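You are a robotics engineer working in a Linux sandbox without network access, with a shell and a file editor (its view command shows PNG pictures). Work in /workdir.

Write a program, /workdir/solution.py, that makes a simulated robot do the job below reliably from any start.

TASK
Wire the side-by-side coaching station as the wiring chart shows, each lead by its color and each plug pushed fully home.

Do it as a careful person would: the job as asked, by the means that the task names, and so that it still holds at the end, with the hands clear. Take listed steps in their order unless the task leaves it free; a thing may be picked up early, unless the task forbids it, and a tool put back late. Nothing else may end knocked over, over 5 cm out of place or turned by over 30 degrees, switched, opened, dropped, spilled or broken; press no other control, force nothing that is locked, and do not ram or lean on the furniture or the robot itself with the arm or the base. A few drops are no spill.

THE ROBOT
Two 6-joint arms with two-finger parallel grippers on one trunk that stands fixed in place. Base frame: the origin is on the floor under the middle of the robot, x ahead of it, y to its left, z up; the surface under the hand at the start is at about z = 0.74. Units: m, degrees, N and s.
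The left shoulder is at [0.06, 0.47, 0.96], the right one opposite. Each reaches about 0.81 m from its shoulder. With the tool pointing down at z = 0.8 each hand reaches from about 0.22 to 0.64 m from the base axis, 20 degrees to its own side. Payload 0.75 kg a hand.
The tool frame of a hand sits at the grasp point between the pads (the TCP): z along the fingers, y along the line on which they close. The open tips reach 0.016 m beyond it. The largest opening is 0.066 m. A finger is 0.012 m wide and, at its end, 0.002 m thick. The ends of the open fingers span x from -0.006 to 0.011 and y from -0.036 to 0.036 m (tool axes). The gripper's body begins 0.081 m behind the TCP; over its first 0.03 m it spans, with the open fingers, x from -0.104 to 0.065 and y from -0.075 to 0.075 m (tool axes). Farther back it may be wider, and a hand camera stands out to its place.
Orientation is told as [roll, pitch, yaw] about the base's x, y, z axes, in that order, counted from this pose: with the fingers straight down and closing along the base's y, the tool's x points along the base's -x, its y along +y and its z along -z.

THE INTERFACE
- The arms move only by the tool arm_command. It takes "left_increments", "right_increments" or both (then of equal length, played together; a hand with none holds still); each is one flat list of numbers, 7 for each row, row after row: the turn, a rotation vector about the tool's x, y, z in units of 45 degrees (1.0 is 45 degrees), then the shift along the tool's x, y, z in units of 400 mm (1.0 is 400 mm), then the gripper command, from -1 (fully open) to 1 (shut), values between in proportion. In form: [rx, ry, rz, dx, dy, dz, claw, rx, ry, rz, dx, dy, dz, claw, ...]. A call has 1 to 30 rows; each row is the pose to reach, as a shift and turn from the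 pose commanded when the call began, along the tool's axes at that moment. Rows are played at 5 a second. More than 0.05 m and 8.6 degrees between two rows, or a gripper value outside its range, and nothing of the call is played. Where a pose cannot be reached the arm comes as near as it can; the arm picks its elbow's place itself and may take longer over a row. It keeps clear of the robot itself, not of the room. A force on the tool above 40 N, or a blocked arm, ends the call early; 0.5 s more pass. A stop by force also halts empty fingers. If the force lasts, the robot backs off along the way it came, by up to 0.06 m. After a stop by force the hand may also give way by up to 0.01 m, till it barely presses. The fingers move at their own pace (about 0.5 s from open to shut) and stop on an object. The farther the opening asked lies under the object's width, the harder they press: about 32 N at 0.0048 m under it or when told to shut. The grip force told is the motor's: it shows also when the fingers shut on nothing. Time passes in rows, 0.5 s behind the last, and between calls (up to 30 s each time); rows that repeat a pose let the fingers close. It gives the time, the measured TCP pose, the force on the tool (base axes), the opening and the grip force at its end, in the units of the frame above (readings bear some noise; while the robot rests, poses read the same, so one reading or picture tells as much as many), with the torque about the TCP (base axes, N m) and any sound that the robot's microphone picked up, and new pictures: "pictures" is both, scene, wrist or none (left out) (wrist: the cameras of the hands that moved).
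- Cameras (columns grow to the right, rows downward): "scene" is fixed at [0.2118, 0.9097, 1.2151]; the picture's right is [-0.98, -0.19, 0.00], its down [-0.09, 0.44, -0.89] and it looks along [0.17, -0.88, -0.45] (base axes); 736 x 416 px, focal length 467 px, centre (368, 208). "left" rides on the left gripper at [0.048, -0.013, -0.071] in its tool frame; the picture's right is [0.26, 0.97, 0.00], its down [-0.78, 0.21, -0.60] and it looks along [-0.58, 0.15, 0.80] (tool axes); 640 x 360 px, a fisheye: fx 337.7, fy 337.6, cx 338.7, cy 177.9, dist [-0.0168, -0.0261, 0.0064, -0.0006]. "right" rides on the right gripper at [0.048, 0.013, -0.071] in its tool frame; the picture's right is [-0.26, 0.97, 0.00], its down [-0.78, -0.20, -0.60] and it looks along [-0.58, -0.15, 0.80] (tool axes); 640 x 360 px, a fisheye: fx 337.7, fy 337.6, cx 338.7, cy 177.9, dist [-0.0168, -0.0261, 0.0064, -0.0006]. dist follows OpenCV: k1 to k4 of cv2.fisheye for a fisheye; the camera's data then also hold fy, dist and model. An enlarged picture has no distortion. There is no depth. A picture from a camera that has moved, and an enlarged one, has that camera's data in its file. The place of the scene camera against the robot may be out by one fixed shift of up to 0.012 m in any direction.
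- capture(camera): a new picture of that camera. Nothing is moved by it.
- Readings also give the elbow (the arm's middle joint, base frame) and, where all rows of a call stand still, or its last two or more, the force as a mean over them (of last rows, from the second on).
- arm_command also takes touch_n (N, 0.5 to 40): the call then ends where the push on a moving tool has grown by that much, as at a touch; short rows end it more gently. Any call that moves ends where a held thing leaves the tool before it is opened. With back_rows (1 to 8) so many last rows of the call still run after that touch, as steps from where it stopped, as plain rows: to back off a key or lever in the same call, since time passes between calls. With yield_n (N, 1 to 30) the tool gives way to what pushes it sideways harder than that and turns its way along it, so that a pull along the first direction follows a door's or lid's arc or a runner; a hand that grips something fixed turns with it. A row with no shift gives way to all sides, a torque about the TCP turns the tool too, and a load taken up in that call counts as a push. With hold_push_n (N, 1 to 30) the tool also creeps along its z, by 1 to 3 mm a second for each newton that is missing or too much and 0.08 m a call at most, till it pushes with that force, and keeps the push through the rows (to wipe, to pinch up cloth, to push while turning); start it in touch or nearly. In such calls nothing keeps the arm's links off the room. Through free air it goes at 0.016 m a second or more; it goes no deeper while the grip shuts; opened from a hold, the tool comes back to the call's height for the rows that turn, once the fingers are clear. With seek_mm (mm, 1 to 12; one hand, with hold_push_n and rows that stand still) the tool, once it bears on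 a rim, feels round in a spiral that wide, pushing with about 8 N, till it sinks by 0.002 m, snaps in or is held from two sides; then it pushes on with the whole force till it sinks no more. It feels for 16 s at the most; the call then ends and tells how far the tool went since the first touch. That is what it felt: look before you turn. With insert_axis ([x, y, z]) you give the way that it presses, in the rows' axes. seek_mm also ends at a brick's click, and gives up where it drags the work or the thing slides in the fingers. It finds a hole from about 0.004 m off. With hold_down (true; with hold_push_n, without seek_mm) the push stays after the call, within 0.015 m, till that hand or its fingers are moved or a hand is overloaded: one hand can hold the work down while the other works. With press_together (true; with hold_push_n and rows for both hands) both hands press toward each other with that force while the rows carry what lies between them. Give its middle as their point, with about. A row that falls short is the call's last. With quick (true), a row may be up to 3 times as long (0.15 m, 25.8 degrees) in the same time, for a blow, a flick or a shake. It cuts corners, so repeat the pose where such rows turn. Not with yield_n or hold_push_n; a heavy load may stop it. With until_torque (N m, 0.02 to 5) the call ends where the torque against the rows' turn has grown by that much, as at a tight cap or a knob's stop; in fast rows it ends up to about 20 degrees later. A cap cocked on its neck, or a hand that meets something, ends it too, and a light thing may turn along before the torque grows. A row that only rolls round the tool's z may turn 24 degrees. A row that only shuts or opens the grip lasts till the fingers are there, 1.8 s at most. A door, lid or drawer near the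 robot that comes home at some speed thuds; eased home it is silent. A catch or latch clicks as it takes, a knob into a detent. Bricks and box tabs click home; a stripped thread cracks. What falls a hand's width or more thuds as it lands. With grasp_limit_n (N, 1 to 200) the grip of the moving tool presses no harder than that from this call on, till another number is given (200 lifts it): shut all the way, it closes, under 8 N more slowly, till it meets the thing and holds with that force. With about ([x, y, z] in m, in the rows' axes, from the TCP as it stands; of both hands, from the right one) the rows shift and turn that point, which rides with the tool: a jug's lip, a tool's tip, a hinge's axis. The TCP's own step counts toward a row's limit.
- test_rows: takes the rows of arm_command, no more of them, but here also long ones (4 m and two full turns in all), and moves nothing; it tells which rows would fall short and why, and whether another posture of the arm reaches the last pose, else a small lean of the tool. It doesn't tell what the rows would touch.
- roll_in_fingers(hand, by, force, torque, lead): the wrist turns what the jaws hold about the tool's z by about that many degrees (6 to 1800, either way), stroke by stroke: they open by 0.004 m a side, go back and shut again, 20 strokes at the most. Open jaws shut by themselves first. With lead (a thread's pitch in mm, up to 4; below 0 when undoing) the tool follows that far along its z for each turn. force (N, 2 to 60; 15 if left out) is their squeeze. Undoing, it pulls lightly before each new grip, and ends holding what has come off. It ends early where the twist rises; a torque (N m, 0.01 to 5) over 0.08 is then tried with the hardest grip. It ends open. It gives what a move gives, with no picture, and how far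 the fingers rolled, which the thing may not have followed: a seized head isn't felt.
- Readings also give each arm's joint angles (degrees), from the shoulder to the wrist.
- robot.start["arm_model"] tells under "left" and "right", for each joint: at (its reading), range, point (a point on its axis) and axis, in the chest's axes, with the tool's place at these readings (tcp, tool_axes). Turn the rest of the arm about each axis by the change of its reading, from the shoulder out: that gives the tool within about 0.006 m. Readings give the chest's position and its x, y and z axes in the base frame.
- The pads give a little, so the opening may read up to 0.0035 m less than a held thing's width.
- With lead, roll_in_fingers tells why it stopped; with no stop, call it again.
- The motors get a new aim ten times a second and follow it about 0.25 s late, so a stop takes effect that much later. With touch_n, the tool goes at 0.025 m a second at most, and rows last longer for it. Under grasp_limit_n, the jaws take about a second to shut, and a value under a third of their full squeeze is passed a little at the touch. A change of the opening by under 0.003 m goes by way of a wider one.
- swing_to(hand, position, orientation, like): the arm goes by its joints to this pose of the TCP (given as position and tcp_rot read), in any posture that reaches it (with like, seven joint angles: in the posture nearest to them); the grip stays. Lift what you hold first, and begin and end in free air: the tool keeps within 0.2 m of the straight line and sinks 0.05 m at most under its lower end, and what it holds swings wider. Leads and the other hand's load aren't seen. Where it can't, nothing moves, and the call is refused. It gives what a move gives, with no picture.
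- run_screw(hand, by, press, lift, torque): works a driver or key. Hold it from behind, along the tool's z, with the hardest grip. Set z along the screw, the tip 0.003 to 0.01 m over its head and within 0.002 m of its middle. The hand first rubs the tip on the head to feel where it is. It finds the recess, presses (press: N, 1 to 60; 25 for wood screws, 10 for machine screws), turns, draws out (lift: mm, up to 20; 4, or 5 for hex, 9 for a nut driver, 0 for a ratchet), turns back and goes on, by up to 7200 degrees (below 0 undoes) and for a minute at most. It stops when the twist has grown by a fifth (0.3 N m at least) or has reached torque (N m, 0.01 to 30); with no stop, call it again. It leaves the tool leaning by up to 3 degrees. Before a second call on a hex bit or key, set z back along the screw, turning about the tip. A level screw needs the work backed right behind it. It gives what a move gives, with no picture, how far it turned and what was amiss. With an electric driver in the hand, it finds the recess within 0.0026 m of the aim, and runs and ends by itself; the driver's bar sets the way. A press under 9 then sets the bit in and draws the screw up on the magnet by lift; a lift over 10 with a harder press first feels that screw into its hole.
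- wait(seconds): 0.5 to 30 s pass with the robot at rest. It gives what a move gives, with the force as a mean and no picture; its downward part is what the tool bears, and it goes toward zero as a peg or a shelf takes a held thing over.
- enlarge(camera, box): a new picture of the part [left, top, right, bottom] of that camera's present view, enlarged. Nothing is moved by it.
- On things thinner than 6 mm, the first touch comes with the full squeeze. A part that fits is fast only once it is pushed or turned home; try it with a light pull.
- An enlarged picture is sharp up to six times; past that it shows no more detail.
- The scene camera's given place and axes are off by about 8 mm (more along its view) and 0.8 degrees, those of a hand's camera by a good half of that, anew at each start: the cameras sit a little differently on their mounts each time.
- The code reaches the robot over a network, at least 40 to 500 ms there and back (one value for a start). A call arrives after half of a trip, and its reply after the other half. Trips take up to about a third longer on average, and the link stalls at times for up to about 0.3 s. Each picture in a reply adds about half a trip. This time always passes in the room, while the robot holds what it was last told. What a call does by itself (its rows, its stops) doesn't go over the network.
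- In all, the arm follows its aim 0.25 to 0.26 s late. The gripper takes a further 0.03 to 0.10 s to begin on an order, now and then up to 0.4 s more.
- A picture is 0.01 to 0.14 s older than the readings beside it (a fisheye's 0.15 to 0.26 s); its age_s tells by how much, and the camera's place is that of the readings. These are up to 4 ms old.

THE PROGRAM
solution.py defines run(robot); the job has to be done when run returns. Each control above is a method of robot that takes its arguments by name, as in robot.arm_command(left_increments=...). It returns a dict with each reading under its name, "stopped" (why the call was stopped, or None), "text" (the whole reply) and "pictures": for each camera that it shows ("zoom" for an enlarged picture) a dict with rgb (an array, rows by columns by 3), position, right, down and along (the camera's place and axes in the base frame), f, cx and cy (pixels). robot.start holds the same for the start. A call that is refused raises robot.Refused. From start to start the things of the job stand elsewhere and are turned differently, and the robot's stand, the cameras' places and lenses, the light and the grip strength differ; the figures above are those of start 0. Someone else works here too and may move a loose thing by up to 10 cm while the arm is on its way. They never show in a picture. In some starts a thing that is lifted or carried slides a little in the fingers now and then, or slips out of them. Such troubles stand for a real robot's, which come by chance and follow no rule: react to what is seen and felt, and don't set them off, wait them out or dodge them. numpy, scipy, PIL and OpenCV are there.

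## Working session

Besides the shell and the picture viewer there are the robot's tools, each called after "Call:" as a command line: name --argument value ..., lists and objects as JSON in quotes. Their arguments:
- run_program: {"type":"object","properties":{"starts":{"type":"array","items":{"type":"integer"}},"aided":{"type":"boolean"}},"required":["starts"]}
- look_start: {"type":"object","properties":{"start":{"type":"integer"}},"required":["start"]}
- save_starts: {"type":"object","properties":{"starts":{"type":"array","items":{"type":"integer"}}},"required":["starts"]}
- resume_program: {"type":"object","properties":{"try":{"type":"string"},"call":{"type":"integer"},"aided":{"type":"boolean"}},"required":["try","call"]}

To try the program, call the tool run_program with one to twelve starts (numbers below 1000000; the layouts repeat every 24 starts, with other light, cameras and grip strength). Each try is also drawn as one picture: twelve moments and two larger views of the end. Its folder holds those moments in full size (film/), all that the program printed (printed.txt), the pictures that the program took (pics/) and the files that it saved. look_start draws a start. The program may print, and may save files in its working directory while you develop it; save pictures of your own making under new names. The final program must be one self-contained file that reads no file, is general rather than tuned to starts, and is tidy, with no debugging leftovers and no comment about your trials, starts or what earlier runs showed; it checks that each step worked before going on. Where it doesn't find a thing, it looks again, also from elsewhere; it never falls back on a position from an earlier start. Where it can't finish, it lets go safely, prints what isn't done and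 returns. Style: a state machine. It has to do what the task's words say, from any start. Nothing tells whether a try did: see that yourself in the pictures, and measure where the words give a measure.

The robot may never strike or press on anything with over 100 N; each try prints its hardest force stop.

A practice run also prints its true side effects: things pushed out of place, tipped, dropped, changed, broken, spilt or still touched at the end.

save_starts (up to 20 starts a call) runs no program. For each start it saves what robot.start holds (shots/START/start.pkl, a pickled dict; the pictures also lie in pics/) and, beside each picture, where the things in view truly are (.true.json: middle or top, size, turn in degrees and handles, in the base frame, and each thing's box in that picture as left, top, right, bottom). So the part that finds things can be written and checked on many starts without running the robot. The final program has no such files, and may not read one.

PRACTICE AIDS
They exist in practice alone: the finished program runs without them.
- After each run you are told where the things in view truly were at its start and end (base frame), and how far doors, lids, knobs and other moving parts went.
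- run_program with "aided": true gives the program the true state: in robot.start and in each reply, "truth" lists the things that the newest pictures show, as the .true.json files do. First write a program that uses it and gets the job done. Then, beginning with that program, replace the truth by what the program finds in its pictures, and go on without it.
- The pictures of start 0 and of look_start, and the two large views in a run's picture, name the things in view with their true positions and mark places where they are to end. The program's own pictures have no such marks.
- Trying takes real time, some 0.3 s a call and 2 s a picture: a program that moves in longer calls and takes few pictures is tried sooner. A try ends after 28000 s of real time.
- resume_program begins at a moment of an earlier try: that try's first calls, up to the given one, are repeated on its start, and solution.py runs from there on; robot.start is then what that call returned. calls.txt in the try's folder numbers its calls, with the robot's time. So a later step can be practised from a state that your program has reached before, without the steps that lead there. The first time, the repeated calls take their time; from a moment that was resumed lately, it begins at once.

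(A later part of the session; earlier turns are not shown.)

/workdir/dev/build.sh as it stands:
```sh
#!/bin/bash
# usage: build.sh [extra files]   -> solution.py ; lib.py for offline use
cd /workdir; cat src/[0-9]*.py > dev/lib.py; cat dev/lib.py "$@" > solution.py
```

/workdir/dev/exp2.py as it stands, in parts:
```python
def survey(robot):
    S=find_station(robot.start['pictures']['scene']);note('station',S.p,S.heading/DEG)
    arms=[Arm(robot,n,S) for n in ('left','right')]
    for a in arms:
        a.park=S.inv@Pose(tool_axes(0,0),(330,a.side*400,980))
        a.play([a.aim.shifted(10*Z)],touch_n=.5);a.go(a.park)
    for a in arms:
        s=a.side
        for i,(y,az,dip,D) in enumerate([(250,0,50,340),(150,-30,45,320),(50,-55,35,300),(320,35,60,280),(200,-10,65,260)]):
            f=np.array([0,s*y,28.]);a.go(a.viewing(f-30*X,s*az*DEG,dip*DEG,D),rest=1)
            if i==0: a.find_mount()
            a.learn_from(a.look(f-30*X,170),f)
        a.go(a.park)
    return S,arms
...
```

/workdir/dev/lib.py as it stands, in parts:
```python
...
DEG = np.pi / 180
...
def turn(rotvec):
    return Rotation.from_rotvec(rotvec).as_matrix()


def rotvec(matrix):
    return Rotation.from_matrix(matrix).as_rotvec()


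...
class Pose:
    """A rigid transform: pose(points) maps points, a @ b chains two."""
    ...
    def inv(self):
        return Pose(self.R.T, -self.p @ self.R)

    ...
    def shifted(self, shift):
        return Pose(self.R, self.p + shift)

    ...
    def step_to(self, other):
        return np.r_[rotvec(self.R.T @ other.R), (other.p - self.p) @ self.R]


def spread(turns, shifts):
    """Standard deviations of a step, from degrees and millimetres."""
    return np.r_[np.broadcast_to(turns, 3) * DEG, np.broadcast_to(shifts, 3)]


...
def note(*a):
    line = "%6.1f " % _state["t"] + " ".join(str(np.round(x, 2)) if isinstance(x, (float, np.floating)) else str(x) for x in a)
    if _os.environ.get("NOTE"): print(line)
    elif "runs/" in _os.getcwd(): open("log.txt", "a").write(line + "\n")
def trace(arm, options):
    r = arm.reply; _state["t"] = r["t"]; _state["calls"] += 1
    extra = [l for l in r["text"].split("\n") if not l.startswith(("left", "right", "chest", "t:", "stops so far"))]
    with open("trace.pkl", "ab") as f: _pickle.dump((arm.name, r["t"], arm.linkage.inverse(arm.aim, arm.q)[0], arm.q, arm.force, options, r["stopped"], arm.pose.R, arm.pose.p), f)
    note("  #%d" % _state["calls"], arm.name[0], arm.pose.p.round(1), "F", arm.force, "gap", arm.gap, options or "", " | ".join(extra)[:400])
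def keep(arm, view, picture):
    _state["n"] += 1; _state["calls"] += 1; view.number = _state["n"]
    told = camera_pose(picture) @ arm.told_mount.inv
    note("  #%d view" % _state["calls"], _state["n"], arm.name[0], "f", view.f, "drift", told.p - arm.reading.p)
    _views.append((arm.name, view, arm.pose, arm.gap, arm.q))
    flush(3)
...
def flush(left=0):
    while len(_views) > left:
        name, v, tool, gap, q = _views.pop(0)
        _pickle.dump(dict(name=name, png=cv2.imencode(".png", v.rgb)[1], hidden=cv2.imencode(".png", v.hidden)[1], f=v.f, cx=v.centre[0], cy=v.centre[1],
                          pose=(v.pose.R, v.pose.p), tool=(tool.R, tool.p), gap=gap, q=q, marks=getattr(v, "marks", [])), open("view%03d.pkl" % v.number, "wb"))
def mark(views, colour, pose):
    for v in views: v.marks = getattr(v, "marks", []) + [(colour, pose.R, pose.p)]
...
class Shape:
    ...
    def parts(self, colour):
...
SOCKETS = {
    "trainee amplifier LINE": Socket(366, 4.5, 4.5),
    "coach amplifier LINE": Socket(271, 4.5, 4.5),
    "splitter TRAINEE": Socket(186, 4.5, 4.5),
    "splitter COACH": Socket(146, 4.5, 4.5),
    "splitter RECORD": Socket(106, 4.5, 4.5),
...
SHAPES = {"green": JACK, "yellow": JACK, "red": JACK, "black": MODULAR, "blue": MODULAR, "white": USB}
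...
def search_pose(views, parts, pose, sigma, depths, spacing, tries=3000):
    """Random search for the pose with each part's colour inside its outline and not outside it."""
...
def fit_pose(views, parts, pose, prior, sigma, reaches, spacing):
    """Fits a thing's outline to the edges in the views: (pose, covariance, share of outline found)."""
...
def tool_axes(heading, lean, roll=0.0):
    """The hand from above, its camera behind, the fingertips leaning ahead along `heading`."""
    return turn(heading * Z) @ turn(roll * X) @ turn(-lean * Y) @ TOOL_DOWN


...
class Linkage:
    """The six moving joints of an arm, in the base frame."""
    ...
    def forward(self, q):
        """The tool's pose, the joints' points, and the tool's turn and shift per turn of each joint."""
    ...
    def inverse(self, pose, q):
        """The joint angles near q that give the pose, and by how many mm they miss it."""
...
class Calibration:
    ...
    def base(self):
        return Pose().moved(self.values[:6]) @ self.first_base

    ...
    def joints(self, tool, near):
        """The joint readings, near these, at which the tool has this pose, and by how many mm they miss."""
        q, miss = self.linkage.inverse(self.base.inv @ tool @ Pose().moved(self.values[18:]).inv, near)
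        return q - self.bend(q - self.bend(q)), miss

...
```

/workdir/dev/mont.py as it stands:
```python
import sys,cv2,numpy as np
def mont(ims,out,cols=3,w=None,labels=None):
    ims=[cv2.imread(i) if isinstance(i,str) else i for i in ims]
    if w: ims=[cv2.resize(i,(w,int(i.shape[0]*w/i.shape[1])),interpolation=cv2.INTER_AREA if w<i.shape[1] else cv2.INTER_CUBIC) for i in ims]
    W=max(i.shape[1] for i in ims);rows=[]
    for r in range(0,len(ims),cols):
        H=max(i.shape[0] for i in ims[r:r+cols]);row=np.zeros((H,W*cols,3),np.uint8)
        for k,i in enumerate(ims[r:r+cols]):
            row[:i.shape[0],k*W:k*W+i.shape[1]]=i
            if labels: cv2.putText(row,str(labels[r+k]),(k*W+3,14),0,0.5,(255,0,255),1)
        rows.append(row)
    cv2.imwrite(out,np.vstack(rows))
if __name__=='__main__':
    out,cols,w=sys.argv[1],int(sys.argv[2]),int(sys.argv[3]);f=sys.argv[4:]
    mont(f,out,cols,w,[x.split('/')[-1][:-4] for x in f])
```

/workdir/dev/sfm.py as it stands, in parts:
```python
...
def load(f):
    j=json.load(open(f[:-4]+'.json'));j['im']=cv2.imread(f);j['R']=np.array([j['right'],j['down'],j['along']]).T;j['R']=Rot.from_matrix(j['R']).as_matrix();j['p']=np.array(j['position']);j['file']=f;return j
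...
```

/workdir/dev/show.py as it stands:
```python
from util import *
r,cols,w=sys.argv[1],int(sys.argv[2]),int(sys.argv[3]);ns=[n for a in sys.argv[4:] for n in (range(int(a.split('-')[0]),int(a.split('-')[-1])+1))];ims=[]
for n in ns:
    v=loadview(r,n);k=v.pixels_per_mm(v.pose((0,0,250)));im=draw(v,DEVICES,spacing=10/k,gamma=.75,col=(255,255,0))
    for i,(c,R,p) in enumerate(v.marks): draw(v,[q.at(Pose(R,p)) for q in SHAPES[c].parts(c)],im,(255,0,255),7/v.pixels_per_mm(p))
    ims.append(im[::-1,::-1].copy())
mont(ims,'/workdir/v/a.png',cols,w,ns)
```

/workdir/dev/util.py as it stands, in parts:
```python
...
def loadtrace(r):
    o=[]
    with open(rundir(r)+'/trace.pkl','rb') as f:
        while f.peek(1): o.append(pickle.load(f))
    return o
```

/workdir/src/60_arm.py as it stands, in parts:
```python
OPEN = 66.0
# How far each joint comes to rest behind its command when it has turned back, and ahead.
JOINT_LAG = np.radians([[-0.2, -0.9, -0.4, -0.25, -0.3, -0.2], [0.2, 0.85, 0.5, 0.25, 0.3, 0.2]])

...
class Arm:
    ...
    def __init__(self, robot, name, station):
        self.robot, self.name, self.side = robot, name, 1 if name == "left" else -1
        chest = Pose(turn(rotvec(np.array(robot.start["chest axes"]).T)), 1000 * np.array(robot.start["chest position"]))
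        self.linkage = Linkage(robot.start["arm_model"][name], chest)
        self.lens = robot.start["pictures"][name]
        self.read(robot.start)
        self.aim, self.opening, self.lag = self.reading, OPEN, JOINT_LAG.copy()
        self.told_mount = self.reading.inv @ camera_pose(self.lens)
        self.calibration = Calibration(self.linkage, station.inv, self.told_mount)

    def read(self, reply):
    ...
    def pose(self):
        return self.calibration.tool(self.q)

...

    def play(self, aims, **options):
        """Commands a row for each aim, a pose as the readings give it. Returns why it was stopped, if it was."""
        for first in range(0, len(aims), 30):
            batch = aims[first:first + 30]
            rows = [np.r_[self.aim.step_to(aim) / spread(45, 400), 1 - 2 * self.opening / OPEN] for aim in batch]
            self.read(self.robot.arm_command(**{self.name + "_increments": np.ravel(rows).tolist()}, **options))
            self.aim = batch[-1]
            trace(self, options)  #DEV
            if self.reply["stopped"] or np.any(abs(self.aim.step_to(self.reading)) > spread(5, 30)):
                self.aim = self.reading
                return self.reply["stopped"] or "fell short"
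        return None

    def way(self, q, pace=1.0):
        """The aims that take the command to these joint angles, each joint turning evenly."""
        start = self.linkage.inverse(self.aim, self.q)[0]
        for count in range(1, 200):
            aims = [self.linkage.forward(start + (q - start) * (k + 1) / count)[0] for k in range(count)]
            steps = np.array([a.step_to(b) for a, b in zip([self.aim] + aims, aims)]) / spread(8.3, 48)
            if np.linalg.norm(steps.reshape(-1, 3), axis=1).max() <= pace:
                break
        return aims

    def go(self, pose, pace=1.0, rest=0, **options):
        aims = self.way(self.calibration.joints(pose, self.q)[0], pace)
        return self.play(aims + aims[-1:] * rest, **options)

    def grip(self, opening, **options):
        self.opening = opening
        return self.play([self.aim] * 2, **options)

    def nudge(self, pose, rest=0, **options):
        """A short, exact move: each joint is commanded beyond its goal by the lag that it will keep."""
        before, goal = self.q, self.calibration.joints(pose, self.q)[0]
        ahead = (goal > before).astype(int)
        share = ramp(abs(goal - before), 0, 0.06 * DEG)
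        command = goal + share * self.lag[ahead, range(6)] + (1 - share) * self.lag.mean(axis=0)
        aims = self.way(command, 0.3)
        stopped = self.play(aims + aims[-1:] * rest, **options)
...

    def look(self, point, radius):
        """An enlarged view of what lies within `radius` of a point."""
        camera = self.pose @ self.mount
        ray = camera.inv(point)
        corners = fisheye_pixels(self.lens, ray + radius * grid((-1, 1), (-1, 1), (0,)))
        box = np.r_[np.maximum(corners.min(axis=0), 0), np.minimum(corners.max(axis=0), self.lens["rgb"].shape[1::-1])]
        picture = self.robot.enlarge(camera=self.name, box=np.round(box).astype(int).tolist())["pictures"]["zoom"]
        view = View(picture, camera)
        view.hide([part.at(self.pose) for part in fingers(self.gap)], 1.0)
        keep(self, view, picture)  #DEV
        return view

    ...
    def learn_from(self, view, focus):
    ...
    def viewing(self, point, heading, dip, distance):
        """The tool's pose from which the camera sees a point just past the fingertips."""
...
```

```bash
cd /workdir; head -2 runs/007_start0/log.txt; grep -h -E "learn|mount" runs/007_start17/log.txt; grep -h view runs/007_start17/log.txt | head -5; grep -h -E "nudge|--" runs/007_start0/log.txt | head -48 | cut -c14-
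```

```text
   0.0 station [469.75 -13.12 740.  ] -0.15
   1.6   #1 l [-94.2 193.4 255.2] F [0.2 0.4 0.6] gap 66.0 {'touch_n': 0.5} stopped in row 1 (left hand): the force on the tool changed by as much as was asked; the commanded pose now lies on the row's line, as far along as the tool got
   8.6 mount left [ 47.66 -10.53 -74.78] 0.78
   8.6 learn left [ 2.36  2.41  3.57 23.83 21.14 14.54] [ -5.2   -0.83   3.91  17.64 -15.     8.32]
  11.4 learn left [0.29 0.43 0.27 2.05 1.76 1.47] [ 0.05 -0.13  0.18  1.7   1.21  0.32]
  13.8 learn left [0.29 0.32 0.28 1.88 1.72 1.9 ] [-0.23 -0.09  0.22  1.14 -0.44  1.84]
  18.1 learn left [0.2  0.25 0.17 1.31 1.14 1.17] [ 0.01  0.32 -0.   -1.84  2.08 -0.66]
  20.8 learn left [0.18 0.19 0.15 0.69 0.68 0.83] [ 0.07  0.08  0.01 -0.45  0.64  0.49]
  25.1 mount right [ 47.7   10.95 -65.85] 0.92
  25.1 learn right [ 2.47  2.34  3.55 23.53 22.21 14.72] [ -0.67   2.5   -4.2   17.03 -26.76  -5.66]
  28.0 learn right [0.27 0.46 0.27 2.6  1.46 1.69] [ 0.06  0.47  0.28 -2.96  1.88 -2.27]
  30.4 learn right [0.28 0.24 0.26 1.33 1.72 1.45] [-0.01 -0.26 -0.12  1.25 -0.57  0.63]
  34.5 learn right [0.2  0.22 0.16 0.9  1.03 1.03] [ 0.11  0.21 -0.08 -1.52 -2.09 -1.17]
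  37.1 learn right [0.18 0.19 0.15 0.72 0.7  0.89] [-0.27  0.16 -0.11 -0.62 -2.04  0.31]
   8.6   #6 view 1 l f 506.7 drift [-0.55 -0.48  0.14]
   8.6   #7 view 2 l f 565.7 drift [-0.54 -0.59  0.16]
  11.4   #9 view 3 l f 517.9 drift [-0.57  0.15 -0.33]
  13.8   #11 view 4 l f 494.8 drift [-0.58  0.27  0.08]
  18.1   #13 view 5 l f 460.6 drift [ 0.17  0.24 -0.17]

left [-0.36  1.47  0.01 -2.51 -0.88  1.78] [-0.2   0.85  0.1  -0.25 -0.3   0.2 ] [-0.36 -1.64 -0.06  1.46  1.18 -2.31] [ -2.55  -2.23 -10.14]
left [-0.36 -1.64 -0.06  1.46  1.18 -2.31] [-0.42 -0.9  -0.4   0.25  0.3  -0.2 ] [-0.3  -1.77  0.11  0.35  0.68 -1.11] [ -3.38  -1.48 -10.94]
left [-0.3  -1.77  0.11  0.35  0.68 -1.11] [-0.6  -1.96  0.5   0.46  0.71 -0.86] [-0.3  -0.54 -0.03  0.62  0.08 -1.45] [-1.74 -0.86 -3.49]
left [-0.3  -0.54 -0.03  0.62  0.08 -1.45] [-0.78 -2.28 -0.1   0.83  0.75 -1.74] [-0.07 -0.22 -0.18 -0.05  0.17 -0.  ] [-1.71 -0.02 -2.07]
left [-0.07 -0.22 -0.18 -0.06  0.16  0.  ] [-0.82 -2.41 -0.38  0.63  0.85 -1.45] [ 0.23 -0.02  0.09 -0.92 -0.13  1.27] [ 0.13  0.93 -0.18]
left [ 0.23 -0.02  0.09 -0.92 -0.13  1.27] [ 0.2  -1.74  0.48  0.09  0.41 -1.16] [-0.47 -0.04 -0.14  0.47  0.29 -0.07] [-1.37 -2.94 -0.48]
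left [-0.78  0.37 -0.95  1.25  0.54 -1.18] [-0.68 -0.14 -0.33  0.8   0.77 -1.74] [-0.01 -0.51 -0.03 -0.41  0.22  0.74] [-1.55 -0.16 -3.57]
left [-0.32 -0.1  -0.85  0.37  0.48 -0.35] [-0.69 -2.44 -0.35  0.56  0.91 -1.3 ] [ 0.09  0.15 -0.28  0.01  0.13  0.05] [-0.96  0.99 -0.  ]
left [-0.21  0.56 -1.1   0.75  0.4  -1.  ] [-0.63 -0.44 -0.51  0.56  0.98 -1.27] [ 0.09  0.13 -0.14 -0.39 -0.01  0.53] [-0.72  0.66  0.18]
left [-0.2   0.54 -0.97  0.34  0.27 -0.5 ] [-0.58 -0.36 -0.6   0.33  0.98 -0.95] [-0.07 -0.13  0.01 -0.14  0.23  0.04] [-0.11 -1.01 -0.73]
left [-0.36  0.29 -0.82  0.57  0.51 -0.97] [-0.62 -0.44 -0.59  0.25  1.12 -0.93] [-0.08  0.15 -0.19 -0.25  0.17  0.23] [-0.88 -0.75  0.36]
left [-0.36  0.57 -1.02  0.45  0.47 -0.75] [-0.66 -0.35 -0.71  0.1   1.22 -0.79] [-0.21 -0.05  0.31  0.09 -0.57 -0.35] [ 0.23 -0.82  0.49]

left [-0.47 -0.27  0.56  0.52 -0.63 -1.09] [-0.79 -2.35  0.39  0.15  0.58 -1.  ] [-0.1  -0.21  0.25 -0.34 -0.35 -0.07] [-0.22 -0.52 -0.84]
left [-0.09 -0.21  0.25 -0.35 -0.35 -0.06] [-0.85 -2.47  0.54  0.37  0.37 -1.04] [-0.06 -0.03  0.08 -0.39 -0.19  0.11] [-0.42 -0.42 -0.13]
left [-0.06 -0.03  0.08 -0.39 -0.19  0.11] [-0.86 -1.91  0.59  0.14  0.26 -1.21] [-0.    0.03 -0.17 -0.16  0.3   0.31] [-0.54 -0.43 -0.31]
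left [-0.    0.03 -0.17 -0.16  0.3   0.31] [-0.5  -0.96 -0.52  0.04  0.88 -1.02] [-0.01  0.04  0.31 -0.09 -0.1   0.3 ] [ 1.84 -0.92  1.46]

left [ 0.19 -0.36  1.02 -0.6  -0.33  1.02] [-0.08 -2.48  0.49 -0.01  0.44 -0.84] [-0.36  0.07  0.38 -0.27 -0.34  0.45] [ 0.83 -3.02  1.73]
left [-0.36  0.07  0.38 -0.27 -0.34  0.45] [-0.88 -0.37  0.71 -0.18  0.23 -0.57] [ 0.09 -0.08 -0.19  0.05  0.2   0.08] [-0.75  0.85 -1.14]
left [ 0.09 -0.08 -0.19  0.05  0.2   0.08] [-0.3  -2.44 -0.33 -0.06  0.81 -0.52] [-0.19 -0.04  0.32 -0.29 -0.59 -0.06] [ 0.06 -0.92  0.52]
left [-0.19 -0.04  0.32 -0.29 -0.59 -0.06] [-0.83 -2.03  0.6  -0.14  0.35 -0.97] [-0.17 -0.01  0.14 -0.13 -0.28  0.16] [-0.25 -0.93  0.24]

left [-0.13  0.36  1.39 -1.95 -0.86  2.01] [-0.93 -0.42  0.69 -0.22  0.18 -0.56] [ 0.48 -0.4   0.78 -0.39 -0.22  0.86] [ 4.7   0.73 -0.19]
left [ 0.48 -0.4   0.78 -0.39 -0.22  0.87] [-0.41 -2.46  1.15 -0.46  0.05 -0.04] [ 0.07 -0.42  0.06  0.16 -0.35 -0.2 ] [ 0.37  2.33 -3.09]
left [ 0.07 -0.42  0.06  0.16 -0.35 -0.2 ] [-0.37 -2.71  1.16 -0.21 -0.15 -0.88] [ 0.11 -0.04 -0.2   0.08  0.15  0.28] [-0.05  1.33 -1.26]
left [ 0.11 -0.04 -0.2   0.08  0.15  0.28] [-0.3  -2.36 -0.14 -0.17  0.46 -0.16] [ 0.05 -0.07  0.23 -0.04 -0.26  0.12] [1.07 0.14 0.51]
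left [ 0.05 -0.07  0.23 -0.04 -0.26  0.12] [-0.31 -2.76  1.07 -0.33 -0.06 -0.09] [ 0.03  0.    0.14  0.4  -0.09 -0.47] [ 1.44 -0.36  1.2 ]
left [ 0.03  0.    0.14  0.4  -0.09 -0.47] [-0.34 -1.67  1.16 -0.19 -0.12 -0.71] [ 0.01 -0.01 -0.12  0.24 -0.13 -0.03] [ 0.05  1.14 -0.39]
left [-0.42  0.28 -0.75  0.53 -0.18 -0.77] [-0.64 -0.66  0.   -0.05 -0.2  -0.72] [0.13 0.04 0.14 0.4  0.04 0.03] [ 2.06 -0.27  1.5 ]
left [-0.29  0.34 -0.49  0.7  -0.01 -0.72] [-0.56 -0.63  0.08  0.19  0.04 -0.71] [ 0.12  0.06  0.18 -0.26  0.03  0.07] [ 1.12 -0.37  1.12]
left [-0.3   0.37 -0.46  0.05 -0.01 -0.69] [-0.49 -0.6   0.2   0.01  0.03 -0.67] [-0.09 -0.1   0.23 -0.05 -0.11 -0.  ] [ 0.03 -1.17  0.21]
left [-0.51  0.21 -0.43  0.28 -0.14 -0.76] [-0.54 -0.65  0.33  0.01 -0.18 -0.67] [-0.14 -0.15  0.02  0.36 -0.1  -0.49] [-0.46 -0.38 -0.8 ]
left [-0.55  0.17 -0.65  0.7  -0.12 -1.26] [-0.63 -0.74  0.35  0.23 -0.24 -0.96] [-0.12 -0.17  0.1   0.3  -0.17 -0.31] [-0.13 -0.39 -0.61]
left [-0.52  0.16 -0.58  0.65 -0.19 -1.08] [-0.7  -0.84  0.41  0.41 -0.34 -1.14] [ 0.18  0.16 -0.09 -0.59  0.13  1.01] [0.14 0.91 0.34]

left [ 0.23 -0.3   0.67 -0.86  0.05  1.24] [-0.25 -2.76  1.08 -0.22  0.28 -0.37] [ 0.25  0.05 -0.26 -0.18  0.04  0.2 ] [ 0.39  2.73 -1.  ]
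left [ 0.25  0.05 -0.26 -0.18  0.04  0.21] [-0.1  -0.84  0.36 -0.32  0.23 -0.25] [-0.21  0.07 -0.16  0.33 -0.19 -0.26] [-1.24 -0.16  0.26]
left [-0.21  0.07 -0.16  0.33 -0.19 -0.26] [-0.59 -0.71  0.26  0.06 -0.27 -0.54] [-0.06  0.11 -0.21  0.38 -0.05 -0.26] [-0.35  0.54  0.37]
left [-0.06  0.11 -0.21  0.38 -0.05 -0.26] [-0.62 -0.65  0.13  0.28 -0.24 -0.69] [ 0.09 -0.01  0.11 -0.47 -0.14  0.45] [ 0.2   0.64 -0.1 ]

left [ 0.01  0.2  -0.43 -0.13  0.02 -0.04] [-0.38 -0.65  0.19 -0.12  0.03 -0.42] [ 0.04  0.02 -0.24  0.36  0.02 -0.46] [ 0.02  1.35 -0.59]
left [ 0.04  0.02 -0.24  0.36  0.02 -0.46] [-0.27 -1.37  0.05  0.    0.06 -0.62] [ 0.04 -0.02  0.06 -0.22  0.02  0.42] [ 0.04 -0.05 -0.18]
left [ 0.04 -0.02  0.06 -0.22  0.02  0.42] [-0.28 -2.08  0.91  0.09  0.07 -0.41] [ 0.05 -0.01  0.02 -0.03  0.03  0.29] [0.34 0.15 0.01]
left [ 0.05 -0.01  0.02 -0.03  0.03  0.29] [-0.22 -1.78  0.67  0.03  0.1  -0.23] [ 0.04  0.    0.01 -0.03 -0.03  0.19] [0.24 0.35 0.01]

right [-0.    2.18  1.03 -4.28 -1.82  4.35] [-0.01  0.85  0.5  -0.25 -0.3   0.2 ] [-0.2  -0.19  0.57 -1.6  -0.64  0.95] [0.51 1.92 0.06]
```

```bash
cd /workdir && cat > dev/t1.py <<'E'
from util import *
for s in (0,9):
  T=loadtrace(f'007_start{s}');st=pickle.load(open(f'shots/{s}/start.pkl','rb'));L=Linkage(st['arm_model']['left'],Pose(p=(0,0,960)))
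  T=[t for t in T if t[0]=='left']
  for a,b in list(zip(T,T[1:]))[36:60]:
    A0,A1,M0,M1=[L.forward(q)[0] for q in (a[2],b[2],a[3],b[3])]
    print('%.1f'%(b[1]-a[1]),(b[2]-a[2])/DEG,(b[3]-a[3])/DEG,(b[2]-b[3])/DEG,M1.p-M0.p,rotvec(A1.R@M1.R.T)/DEG)
  print(b[3]/DEG)
E
python dev/t1.py; sed -n 30,33p runs/007_start0/calls.txt
```

```text
1.2 [ 0.52 -2.04  0.47 -0.24 -0.13  0.52] [ 0.41  0.02  0.73 -0.56  0.13  1.06] [-0.34 -2.88  1.21 -0.29 -0.29 -0.24] [-4.3  1.6 -2.9] [-1.36 -1.06 -0.23]
1.2 [ 0.04 -0.25  0.    0.25 -0.21 -0.83] [-0.04 -0.38  0.26  0.09 -0.5  -0.48] [-0.26 -2.75  0.95 -0.14 -0.01 -0.6 ] [-0.4 -1.   1.8] [-1.09 -1.08 -0.32]
1.0 [ 0.06  0.35 -1.3   0.05  0.62  0.71] [ 0.06  0.03 -0.44  0.11  0.41  0.16] [-0.25 -2.43  0.09 -0.2   0.2  -0.04] [ 1.1 -1.2  1.8] [-1.68 -1.45  0.2 ]
1.0 [-0.01 -0.4   1.21 -0.16 -0.53  0.07] [ 0.01 -0.07  0.09 -0.44 -0.17  0.6 ] [-0.27 -2.76  1.21  0.08 -0.16 -0.56] [ 0.4 -0.5  0.7] [-1.11 -0.79 -0.22]
1.2 [-0.03  1.09  0.08  0.14 -0.06 -0.62] [ 0.02  0.02  0.26  0.17  0.04 -0.45] [-0.33 -1.68  1.03  0.05 -0.25 -0.73] [-1.4  1.5 -1.6] [-0.33 -0.28 -0.38]
1.0 [-0.73  1.31 -1.78  0.43 -0.13 -0.76] [-0.55  0.24 -0.89  0.13 -0.22 -0.8 ] [-0.51 -0.62  0.14  0.35 -0.16 -0.69] [ 6.  -1.4  1.9] [-0.26 -0.03  0.1 ]
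1.1 [-0.35  0.33 -0.55  0.54  0.19 -0.73] [-0.42  0.28 -0.68  0.97 -0.04 -0.79] [-0.44 -0.57  0.27 -0.07  0.06 -0.64] [ 3.  -0.1 -0.4] [ 0.21 -0.21 -0.09]
1.0 [-0.34  0.34 -0.54  0.14 -0.04 -0.71] [-0.2   0.47 -0.69  0.1   0.1  -0.69] [-0.58 -0.69  0.43 -0.03 -0.08 -0.67] [ 2.9 -0.8 -0.9] [ 0.12 -0.15 -0.03]
1.1 [-0.47  0.25 -0.52  0.32 -0.24 -0.76] [-0.37  0.36 -0.45 -0.09 -0.04 -0.27] [-0.68 -0.8   0.35  0.37 -0.28 -1.15] [ 3.5  0.8 -1. ] [-0.08  0.01 -0.16]
1.0 [-0.49  0.23 -0.66  0.55 -0.08 -1.06] [-0.43  0.33 -0.75  0.4   0.05 -0.95] [-0.75 -0.91  0.45  0.53 -0.41 -1.26] [4.3 0.  0.2] [-0.2   0.1  -0.16]
0.9 [-0.48  0.22 -0.62  0.53 -0.12 -0.96] [-0.71 -0.   -0.49  1.23 -0.32 -2.09] [-0.51 -0.68  0.32 -0.18 -0.21 -0.13] [4.2 1.3 0.9] [-0.31 -0.31  0.16]
1.4 [-0.  0. -0.  0.  0. -0.] [-0.02  0.04 -0.12  0.07  0.   -0.03] [-0.5  -0.72  0.44 -0.25 -0.22 -0.1 ] [ 0.4 -0.4  0.2] [-0.23 -0.3   0.12]
1.4 [ 0. -0.  0. -0. -0.  0.] [-0.01  0.05 -0.04 -0.03 -0.11  0.01] [-0.48 -0.77  0.49 -0.22 -0.11 -0.12] [ 0.2 -0.4 -0.2] [-0.15 -0.29  0.18]
1.4 [ 0. -0.  0. -0. -0.  0.] [ 0.01  0.06 -0.13  0.07  0.1  -0.  ] [-0.49 -0.83  0.62 -0.3  -0.21 -0.11] [ 0.2 -0.2  0. ] [-0.15 -0.29  0.08]
1.3 [ 0.47 -2.23  1.14 -0.78  0.55  0.98] [-0.02 -0.35  0.93 -0.68  0.01  1.04] [-0.01 -2.71  0.83 -0.4   0.32 -0.17] [-1.6  4.  -0.6] [-0.98 -1.37 -0.21]
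1.0 [ 0.15  1.92 -0.73 -0.11 -0.05  0.12] [ 0.46 -0.02 -0.09 -0.52  0.23  0.46] [-0.31 -0.77  0.19  0.01  0.04 -0.51] [-1.6 -2.9  1.3] [-0.14 -0.33 -0.07]
1.0 [-0.48  0.13 -0.1   0.38 -0.49 -0.29] [-0.15 -0.03  0.05 -0.05 -0.14  0.  ] [-0.65 -0.6   0.05  0.44 -0.32 -0.8 ] [0.9 0.7 0.1] [-0.43 -0.04  0.11]
1.0 [-0.04  0.06 -0.13  0.23  0.02 -0.16] [-0.15  0.11 -0.32  0.85  0.09 -0.72] [-0.53 -0.65  0.24 -0.19 -0.38 -0.24] [ 0.5  0.1 -0.5] [-0.42 -0.34 -0.01]
1.0 [ 0.16  0.21 -0.48 -0.07  0.42 -0.22] [-0.04  0.18 -0.2  -0.49 -0.01  0.42] [-0.34 -0.63 -0.04  0.23  0.05 -0.88] [ 1.5 -0.4 -0.1] [-0.09 -0.25 -0.2 ]
1.0 [ 0.11 -0.72 -0.14  0.12  0.03 -0.2 ] [ 0.01  0.04 -0.3   0.57 -0.   -0.89] [-0.24 -1.39  0.11 -0.22  0.08 -0.19] [-0.  -1.4  0.4] [-0.75 -0.89 -0.02]
1.1 [-0.01 -0.71  0.86  0.09  0.01  0.21] [-0.01 -0.02  0.04 -0.18 -0.    0.14] [-0.23 -2.08  0.93  0.06  0.1  -0.12] [0.3 0.2 0.2] [-0.8  -0.65  0.23]
1.0 [ 0.06  0.3  -0.25 -0.06  0.03  0.17] [ 0.01 -0.01  0.02  0.    0.06  0.09] [-0.18 -1.78  0.67 -0.01  0.07 -0.04] [-0.1  0.2 -0. ] [-0.81 -0.66  0.18]
1.2 [ 2.79 -9.57  1.94  7.56  7.25 -7.63] [ 2.84 -8.64  1.92  7.01  7.   -6.61] [-0.23 -2.7   0.69  0.54  0.32 -1.05] [-26.2   -2.31  59.5 ] [-1.06 -0.69 -0.13]
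2.8 [-42.83 -39.62  22.59  43.86  29.04 -71.86] [-41.77 -40.74  23.66  44.52  27.74 -71.97] [-1.3  -1.58 -0.37 -0.12  1.62 -0.94] [-80.92 294.87 124.4 ] [ 0.01 -0.35  0.31]
[ 14.83  -9.35 117.91   0.09  72.54  20.17]
0.9 [ 0.1   0.07  0.17 -0.22  0.06  0.24] [-0.02  0.05  0.17 -0.11 -0.14  0.17] [-0.19 -0.14  0.69 -1.95  0.17  1.55] [-0.6  0.6 -1.2] [ 0.56 -0.64  0.14]
0.9 [ 0.04  0.04  0.07 -0.15  0.47  0.14] [ 0.01  0.23 -0.04  0.24  0.64 -0.03] [-0.16 -0.33  0.8  -2.34 -0.    1.72] [-0.6  2.5 -2. ] [ 0.44 -0.9  -0.14]
1.1 [-0.03 -2.23  0.09 -0.29  0.08  0.16] [-0.01 -0.07  0.24 -0.55  0.26  0.46] [-0.17 -2.49  0.66 -2.08 -0.18  1.41] [0.  1.9 0.1] [-1.35 -2.31 -0.28]
0.9 [ 0.02 -0.05 -1.    0.29 -0.23 -0.39] [ 0.04 -0.05 -0.44  0.61 -0.04 -1.02] [-0.2  -2.48  0.09 -2.39 -0.38  2.05] [ 0.9 -2.6  2. ] [-2.14 -2.84 -0.07]
1.0 [-0.08  0.47  0.95 -0.25 -0.05  0.27] [-0.03 -0.08  0.56 -1.44 -0.47  1.66] [-0.25 -1.94  0.48 -1.21  0.04  0.66] [-0.1  0.9 -0.6] [-0.86 -1.61 -0.05]
1.2 [-0.45  2.08 -1.48  0.43  0.2  -0.69] [-0.33  0.25 -0.64  0.71  0.12 -0.89] [-0.37 -0.12 -0.35 -1.49  0.12  0.86] [3.2 0.4 0.2] [-0.05 -1.1   0.07]
0.9 [-0.41  0.44 -0.93  0.93  0.15 -1.43] [-0.55  0.28 -0.65  0.66 -0.03 -1.16] [-0.23  0.04 -0.64 -1.22  0.3   0.59] [ 4.4  1.5 -0. ] [ 0.05 -1.06  0.02]
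0.9 [-0.31  0.49 -1.01  0.85  0.18 -1.29] [-0.22  0.71 -1.42  1.52  0.53 -2.11] [-0.32 -0.17 -0.23 -1.89 -0.05  1.41] [ 3.9 -1.6 -0.8] [-0.22 -1.27  0.1 ]
0.9 [-0.4   0.29 -0.62  0.26 -0.28 -0.59] [-0.39  0.33 -0.63  0.    0.01 -0.37] [-0.32 -0.2  -0.22 -1.63 -0.34  1.19] [4.3 0.7 0.2] [-0.47 -1.15 -0.05]
0.9 [-0.38  0.32 -0.72  0.59 -0.11 -0.93] [-0.35  0.28 -0.69  0.53 -0.06 -0.91] [-0.35 -0.16 -0.25 -1.57 -0.38  1.17] [ 3.7 -0.2  0.4] [-0.5  -1.11 -0.01]
0.9 [-0.39  0.38 -0.79  0.61 -0.04 -0.95] [-0.35  0.22 -0.35 -0.02 -0.31 -0.16] [-0.39  0.01 -0.68 -0.95 -0.11  0.38] [ 3.1  0.4 -0.2] [-0.31 -0.97 -0.02]
1.3 [-0.  0. -0.  0.  0. -0.] [-0.09  0.24 -0.34  0.13 -0.03 -0.14] [-0.31 -0.23 -0.35 -1.08 -0.08  0.52] [ 1.3 -0.5 -0.6] [-0.23 -0.97 -0.06]
1.3 [ 0.  0.  0. -0. -0.  0.] [ 0.02  0.02 -0.05 -0.16  0.02  0.14] [-0.33 -0.25 -0.3  -0.92 -0.1   0.39] [ 0.3 -0.2  0.2] [-0.23 -0.87 -0.06]
1.3 [-0.  0. -0.  0.  0. -0.] [-0.01 -0.01 -0.05  0.08 -0.01 -0.03] [-0.31 -0.24 -0.25 -1.   -0.09  0.41] [ 0.2 -0.2  0.3] [-0.15 -0.87 -0.1 ]
1.1 [ 0.15 -2.6   1.28  0.21  0.28 -0.26] [-0.   -0.09  0.28  0.88  0.11 -0.91] [-0.16 -2.75  0.74 -1.67  0.07  1.07] [-2.4  1.5 -1.6] [-1.14 -2.29 -0.07]
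0.9 [ 0.01 -0.18  0.1  -0.36 -0.05  0.29] [-0.03 -0.15  0.07 -0.1   0.12  0.03] [-0.12 -2.78  0.77 -1.93 -0.1   1.33] [0.3 0.7 1.1] [-1.3  -2.44 -0.18]
1.0 [ 0.09 -0.09  0.06 -0.22 -0.2   0.2 ] [ 0.05 -0.12  0.14 -0.6   0.05  0.49] [-0.08 -2.76  0.69 -1.54 -0.35  1.04] [0.2 0.2 1. ] [-1.58 -2.27 -0.34]
0.9 [-0.14  0.6  -1.09  0.3  -0.09 -0.28] [ 0.03 -0.06 -0.2   0.72 -0.07 -0.62] [-0.24 -2.1  -0.2  -1.97 -0.36  1.39] [-0.2 -1.5  0.8] [-1.73 -2.66 -0.19]
1.2 [-0.2   2.28 -0.65  0.27  0.49 -0.28] [-0.2   0.24 -0.49 -0.04 -0.05 -0.07] [-0.25 -0.05 -0.36 -1.66  0.18  1.18] [ 2.9 -0.4  0.4] [ 0.02 -1.16  0.18]
1.1 [ 0.3  -1.13  1.15 -0.05  0.09 -0.04] [ 0.07 -0.04  0.14  0.22  0.45 -0.42] [-0.01 -1.14  0.65 -1.93 -0.18  1.56] [-1.3  1.6 -0.6] [-0.42 -1.37 -0.15]
1.0 [ 0.02  0.89 -1.01  0.07 -0.46 -0.06] [ 0.1  -0.02 -0.15  0.04 -0.2  -0.1 ] [-0.09 -0.23 -0.21 -1.9  -0.43  1.61] [ 0.1 -2.2  0.9] [-0.64 -1.32 -0.16]
1.0 [-0.23  0.28  0.98 -0.16 -0.06  0.3 ] [-0.02  0.2  -0.09  0.06 -0.3   0.23] [-0.31 -0.16  0.86 -2.11 -0.19  1.67] [ 0.  -0.9 -1.5] [ 0.44 -0.61  0.09]
1.2 [  2.58 -11.85   2.64  10.63   7.42 -10.4 ] [ 2.17 -9.53  2.91  9.55  6.85 -9.46] [ 0.1  -2.48  0.58 -1.03  0.37  0.73] [-26.2   1.2  59.8] [-0.96 -1.85  0.11]
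2.4 [-29.44 -37.05  18.97  43.61  34.67 -61.09] [-28.83 -37.92  19.16  42.8   35.25 -60.15] [-0.51 -1.61  0.4  -0.22 -0.21 -0.21] [-127.8  227.7  128.6] [-0.25 -1.41  0.23]
[ 18.67  -7.86 115.73  -0.6   73.85  18.69]
30 45.4 s arm_command
31 46.6 s arm_command
32 47.9 s arm_command
33 48.9 s arm_command
```

```bash
cd /workdir && python - <<'E'
s=open('src/60_arm.py').read()
a=s.index('    def play(');b=s.index('    def way(')
s=s[:a]+'''    def play(self, aims, **options):
        """Commands a row for each aim, a pose as the readings give it. Returns why it was stopped, if it was."""
        for first in range(0, len(aims), 30):
            batch = aims[first:first + 30]
            rows = [np.r_[self.aim.step_to(aim) / spread(45, 400), 1 - 2 * self.opening / OPEN] for aim in batch]
            self.read(self.robot.arm_command(**{self.name + "_increments": np.ravel(rows).tolist()}, **options))
            line, self.aim = [self.aim] + batch, batch[-1]
            if "on the row's line" in self.reply["text"]:
                passed = [a.moved(a.step_to(b) * k) for a, b in zip(line, batch) for k in np.linspace(0, 1, 20)]
                self.aim, self.aim_doubt = min(passed, key=lambda aim: np.linalg.norm(aim.p - self.reading.p)), 2.0
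            elif "now the measured" in self.reply["text"] or np.any(abs(self.aim.step_to(self.reading)) > spread(12, 70)):
                self.aim, self.aim_doubt = self.reading, 2.0
            trace(self, options)  #DEV
            if self.reply["stopped"]:
                return self.reply["stopped"]
        return None

    def follow_aim(self, before):
        """After a free move, corrects the belief of where the command lies by how far each joint trails it."""
        command, moved = self.linkage.inverse(self.aim, self.q)[0], self.q - before
        trail = command - self.q
        usual = np.where(abs(moved) > MOVED, np.sign(moved) * JOINT_LAG, np.clip(trail, -1.3 * JOINT_LAG, 1.3 * JOINT_LAG))
        gain = self.aim_doubt / (self.aim_doubt + 1)
        self.aim, self.aim_doubt = self.linkage.forward(command + gain * (usual - trail))[0], gain + 0.05

'''+s[b:]
a=s.index('    def go(');b=s.index('    def look(')
s=s[:a]+'''    def go(self, pose, pace=1.0, rest=0, **options):
        """Moves to a pose, commanding each joint beyond its goal by the lag that it will keep."""
        before, goal = self.q, self.calibration.joints(pose, self.q)[0]
        aims = self.way(goal + JOINT_LAG * np.clip((goal - before) / (0.06 * DEG), -1, 1), pace)
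        stopped = self.play(aims + aims[-1:] * rest, **options)
        if not stopped:
            self.follow_aim(before)
        note("      go", (goal - self.q) / DEG, self.pose.p - pose.p)  #DEV
        return stopped

    def grip(self, opening, **options):
        self.opening = opening
        return self.play([self.aim] * 2, **options)

'''+s[b:]
s=s.replace('''# How far each joint comes to rest behind its command when it has turned back, and ahead.
JOINT_LAG = np.radians([[-0.2, -0.9, -0.4, -0.25, -0.3, -0.2], [0.2, 0.85, 0.5, 0.25, 0.3, 0.2]])''','''JOINT_LAG = np.radians([0.15, 0.95, 0.42, 0.1, 0.2, 0.15])  # how far a joint comes to rest behind its command
MOVED = np.radians([0.15, 0.2, 0.25, 0.3, 0.3, 0.3])''').replace("self.aim, self.opening, self.lag = self.reading, OPEN, JOINT_LAG.copy()","self.aim, self.aim_doubt, self.opening = self.reading, 4.0, OPEN")
open('src/60_arm.py','w').write(s)
s=open('dev/exp2.py').read()
s=s[:s.index('def run')].replace("a.play([a.aim.shifted(10*Z)],touch_n=.5);","")
open('dev/survey.py','w').write(s)
E
cat > dev/exp3.py <<'E'
def run(robot):
    S,arms=survey(robot);L,R=arms;a=L
    T=Pose(tool_axes(0,20*DEG),(-90,300,60))
    for step,rows in ((.25,1),(1,1),(1,1),(3,10)):
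        a.go(T.shifted(-20*X));a.go(T,pace=.2,rest=5);note('STEP',step,rows)
        for k in range(9):
            p=a.pose.p;a.play([a.aim.shifted(step*(j+1)/rows*X) for j in range(rows)]);note('STEP',a.pose.p-p)
    plugs=[t for t in (robot.start['truth']['things'] if isinstance(robot.start['truth'],dict) else robot.start['truth']) if 'plug' in t['name']]
    for col,k,sock,mode in (('green',0,'splitter TRAINEE','push'),('black',0,'splitter PHONE','seek'),('green',1,'trainee amplifier LINE','seek')):
        t=[t for t in plugs if t['name']==col+' plug'][k];note('=====',col,sock,mode)
        P=a.calibration.base@Pose(turn((t['yaw']+90)*DEG*Z),np.array(t['centre'])*1000)@Pose(p=(11,0,0));h=SHAPES[col].body[2]/2;P=Pose(turn(P.heading*Z),np.r_[P.p[:2],h]);parts=SHAPES[col].parts(col)
        Rg=tool_axes(0,22*DEG);G=Pose(Rg,np.array([-15,0,.8-h])-Rg@(8.5,0,16))
        a.opening=OPEN;a.go(a.pose.shifted(60*Z));a.go((P@G).shifted(110*Z));a.go((P@Pose(p=(-20,0,45))@G),rest=1)
        v=a.look(P((-10,0,0)),45);P1=search_pose([v],parts,P,spread((0,0,5),(6,6,.1)),(1,3),3,600);P,cov,q=fit_pose([v],parts,P1,P1,spread((.5,.5,5),(4,4,.4)),(2,1,.6),1.5);mark([v],col,P);note('plug',P.p,q)
        a.opening=28;a.go((P@G).shifted(16*Z),.5);a.go((P@G).shifted(4*Z),.3);a.go(P@G,.3)
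        if a.pose.p[2]>(P@G).p[2]+1: a.go(P@G,.3)
        a.grip(0);H=a.pose.inv@P;H.p[1]=0;v=a.look(P((-10,0,0)),30);mark([v],col,a.pose@H)
        a.go(a.pose.shifted(70*Z),.6);so=SOCKETS[sock];goal=lambda x,d=0:Pose(p=so.centre+(x,0,0)+d)@H.inv
        a.go(goal(-70,50*Z),.7);a.go(goal(-30),.5);a.go(goal(-22),.3,rest=1)
        mark([a.look(so.centre-30*X,40)],col,a.pose@H)
        R.go(R.viewing(so.centre-10*X,(60 if so.y<200 else 75)*DEG,22*DEG,max(300,so.y+130)),rest=1)
        R.learn_from(R.look(so.centre,120),so.centre);mark([R.look(so.centre-25*X,35)],col,a.pose@H)
        if mode=='push':
            for j in range(8):
                a.go(goal(-16.5),.3)
                if abs(a.pose.p-goal(-16.5).p)[1:].max()<.6: break
            mark([R.look(so.centre-25*X,35)],col,a.pose@H)
            a.go(goal(-8),.3)
            for j in range(7): a.play([a.aim.shifted(4*a.calibration.base.R[0])])
        else:
            for j in range(2): a.go(goal(-17,np.array([0,2,1.5])),.3)
            mark([R.look(so.centre-25*X,35)],col,a.pose@H)
            a.play([a.aim]*5,hold_push_n=18,seek_mm=5,insert_axis=(a.calibration.base.R[0]@a.aim.R).tolist());note(a.reply['text'][-700:]);a.aim=a.reading;a.aim_doubt=10
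        mark([R.look(so.centre-25*X,35),a.look(so.centre-15*X,40)],col,a.pose@H)
        a.grip(26);a.go(a.pose.shifted((-15,0,40)),.5);a.go(a.pose.shifted((-5,0,10)),rest=1)
        mark([R.look(so.centre-25*X,35),a.look(so.centre-15*X,40)],col,Pose(p=so.centre));R.go(R.park)
    flush()
E
dev/build.sh dev/survey.py dev/exp3.py; python -c "import solution"
```

```text
(no output)
```

Call:
run_program --starts '[0]' --aided true

```text
start 0: the program ran to its end; ended at 264 s after 171 calls; force stops 0; side effects: none; picture: runs/008_start0/film.png
truly, at the start (base frame, m): green lead middle [0.347, 0.335, 0.745]; green plug middle [0.285, 0.452, 0.746], turned 20.0 degrees; green plug middle [0.33, 0.469, 0.746], turned 20.0 degrees; black lead middle [0.317, -0.029, 0.743]; black plug middle [0.319, 0.103, 0.746], turned -6.0 degrees; black plug middle [0.367, 0.098, 0.746], turned -6.0 degrees; white lead middle [0.388, -0.444, 0.742]; white plug middle [0.37, -0.313, 0.745], turned -3.0 degrees; white plug middle [0.418, -0.315, 0.745], turned -3.0 degrees; yellow lead middle [0.276, 0.208, 0.743]; yellow plug middle [0.273, 0.343, 0.746], turned -9.0 degrees; yellow plug middle [0.32, 0.335, 0.746], turned -9.0 degrees; red lead middle [0.353, -0.101, 0.749]; red plug middle [0.35, -0.021, 0.746], turned 2.0 degrees; red plug middle [0.398, -0.019, 0.746], turned 2.0 degrees; blue lead middle [0.338, -0.366, 0.746]
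truly, at the end (base frame, m): green lead middle [0.35, 0.198, 0.749]; green plug middle [0.465, 0.175, 0.768], turned -90.0 degrees; green plug middle [0.344, 0.353, 0.746], turned 3.0 degrees; black lead middle [0.347, -0.008, 0.749]; black plug middle [0.468, 0.054, 0.768], turned -89.0 degrees; black plug middle [0.369, 0.102, 0.746], turned 3.0 degrees; white lead middle [0.388, -0.444, 0.742]; white plug middle [0.37, -0.313, 0.745], turned -3.0 degrees; white plug middle [0.418, -0.315, 0.745], turned -3.0 degrees; yellow lead middle [0.276, 0.208, 0.743]; yellow plug middle [0.273, 0.343, 0.746], turned -9.0 degrees; yellow plug middle [0.32, 0.335, 0.746], turned -9.0 degrees; red lead middle [0.351, -0.096, 0.749]; red plug middle [0.361, -0.019, 0.746], turned -16.0 degrees; red plug middle [0.398, -0.019, 0.746], turned 2.0 degrees; blue lead middle [0.338, -0.366, 0.746]
```

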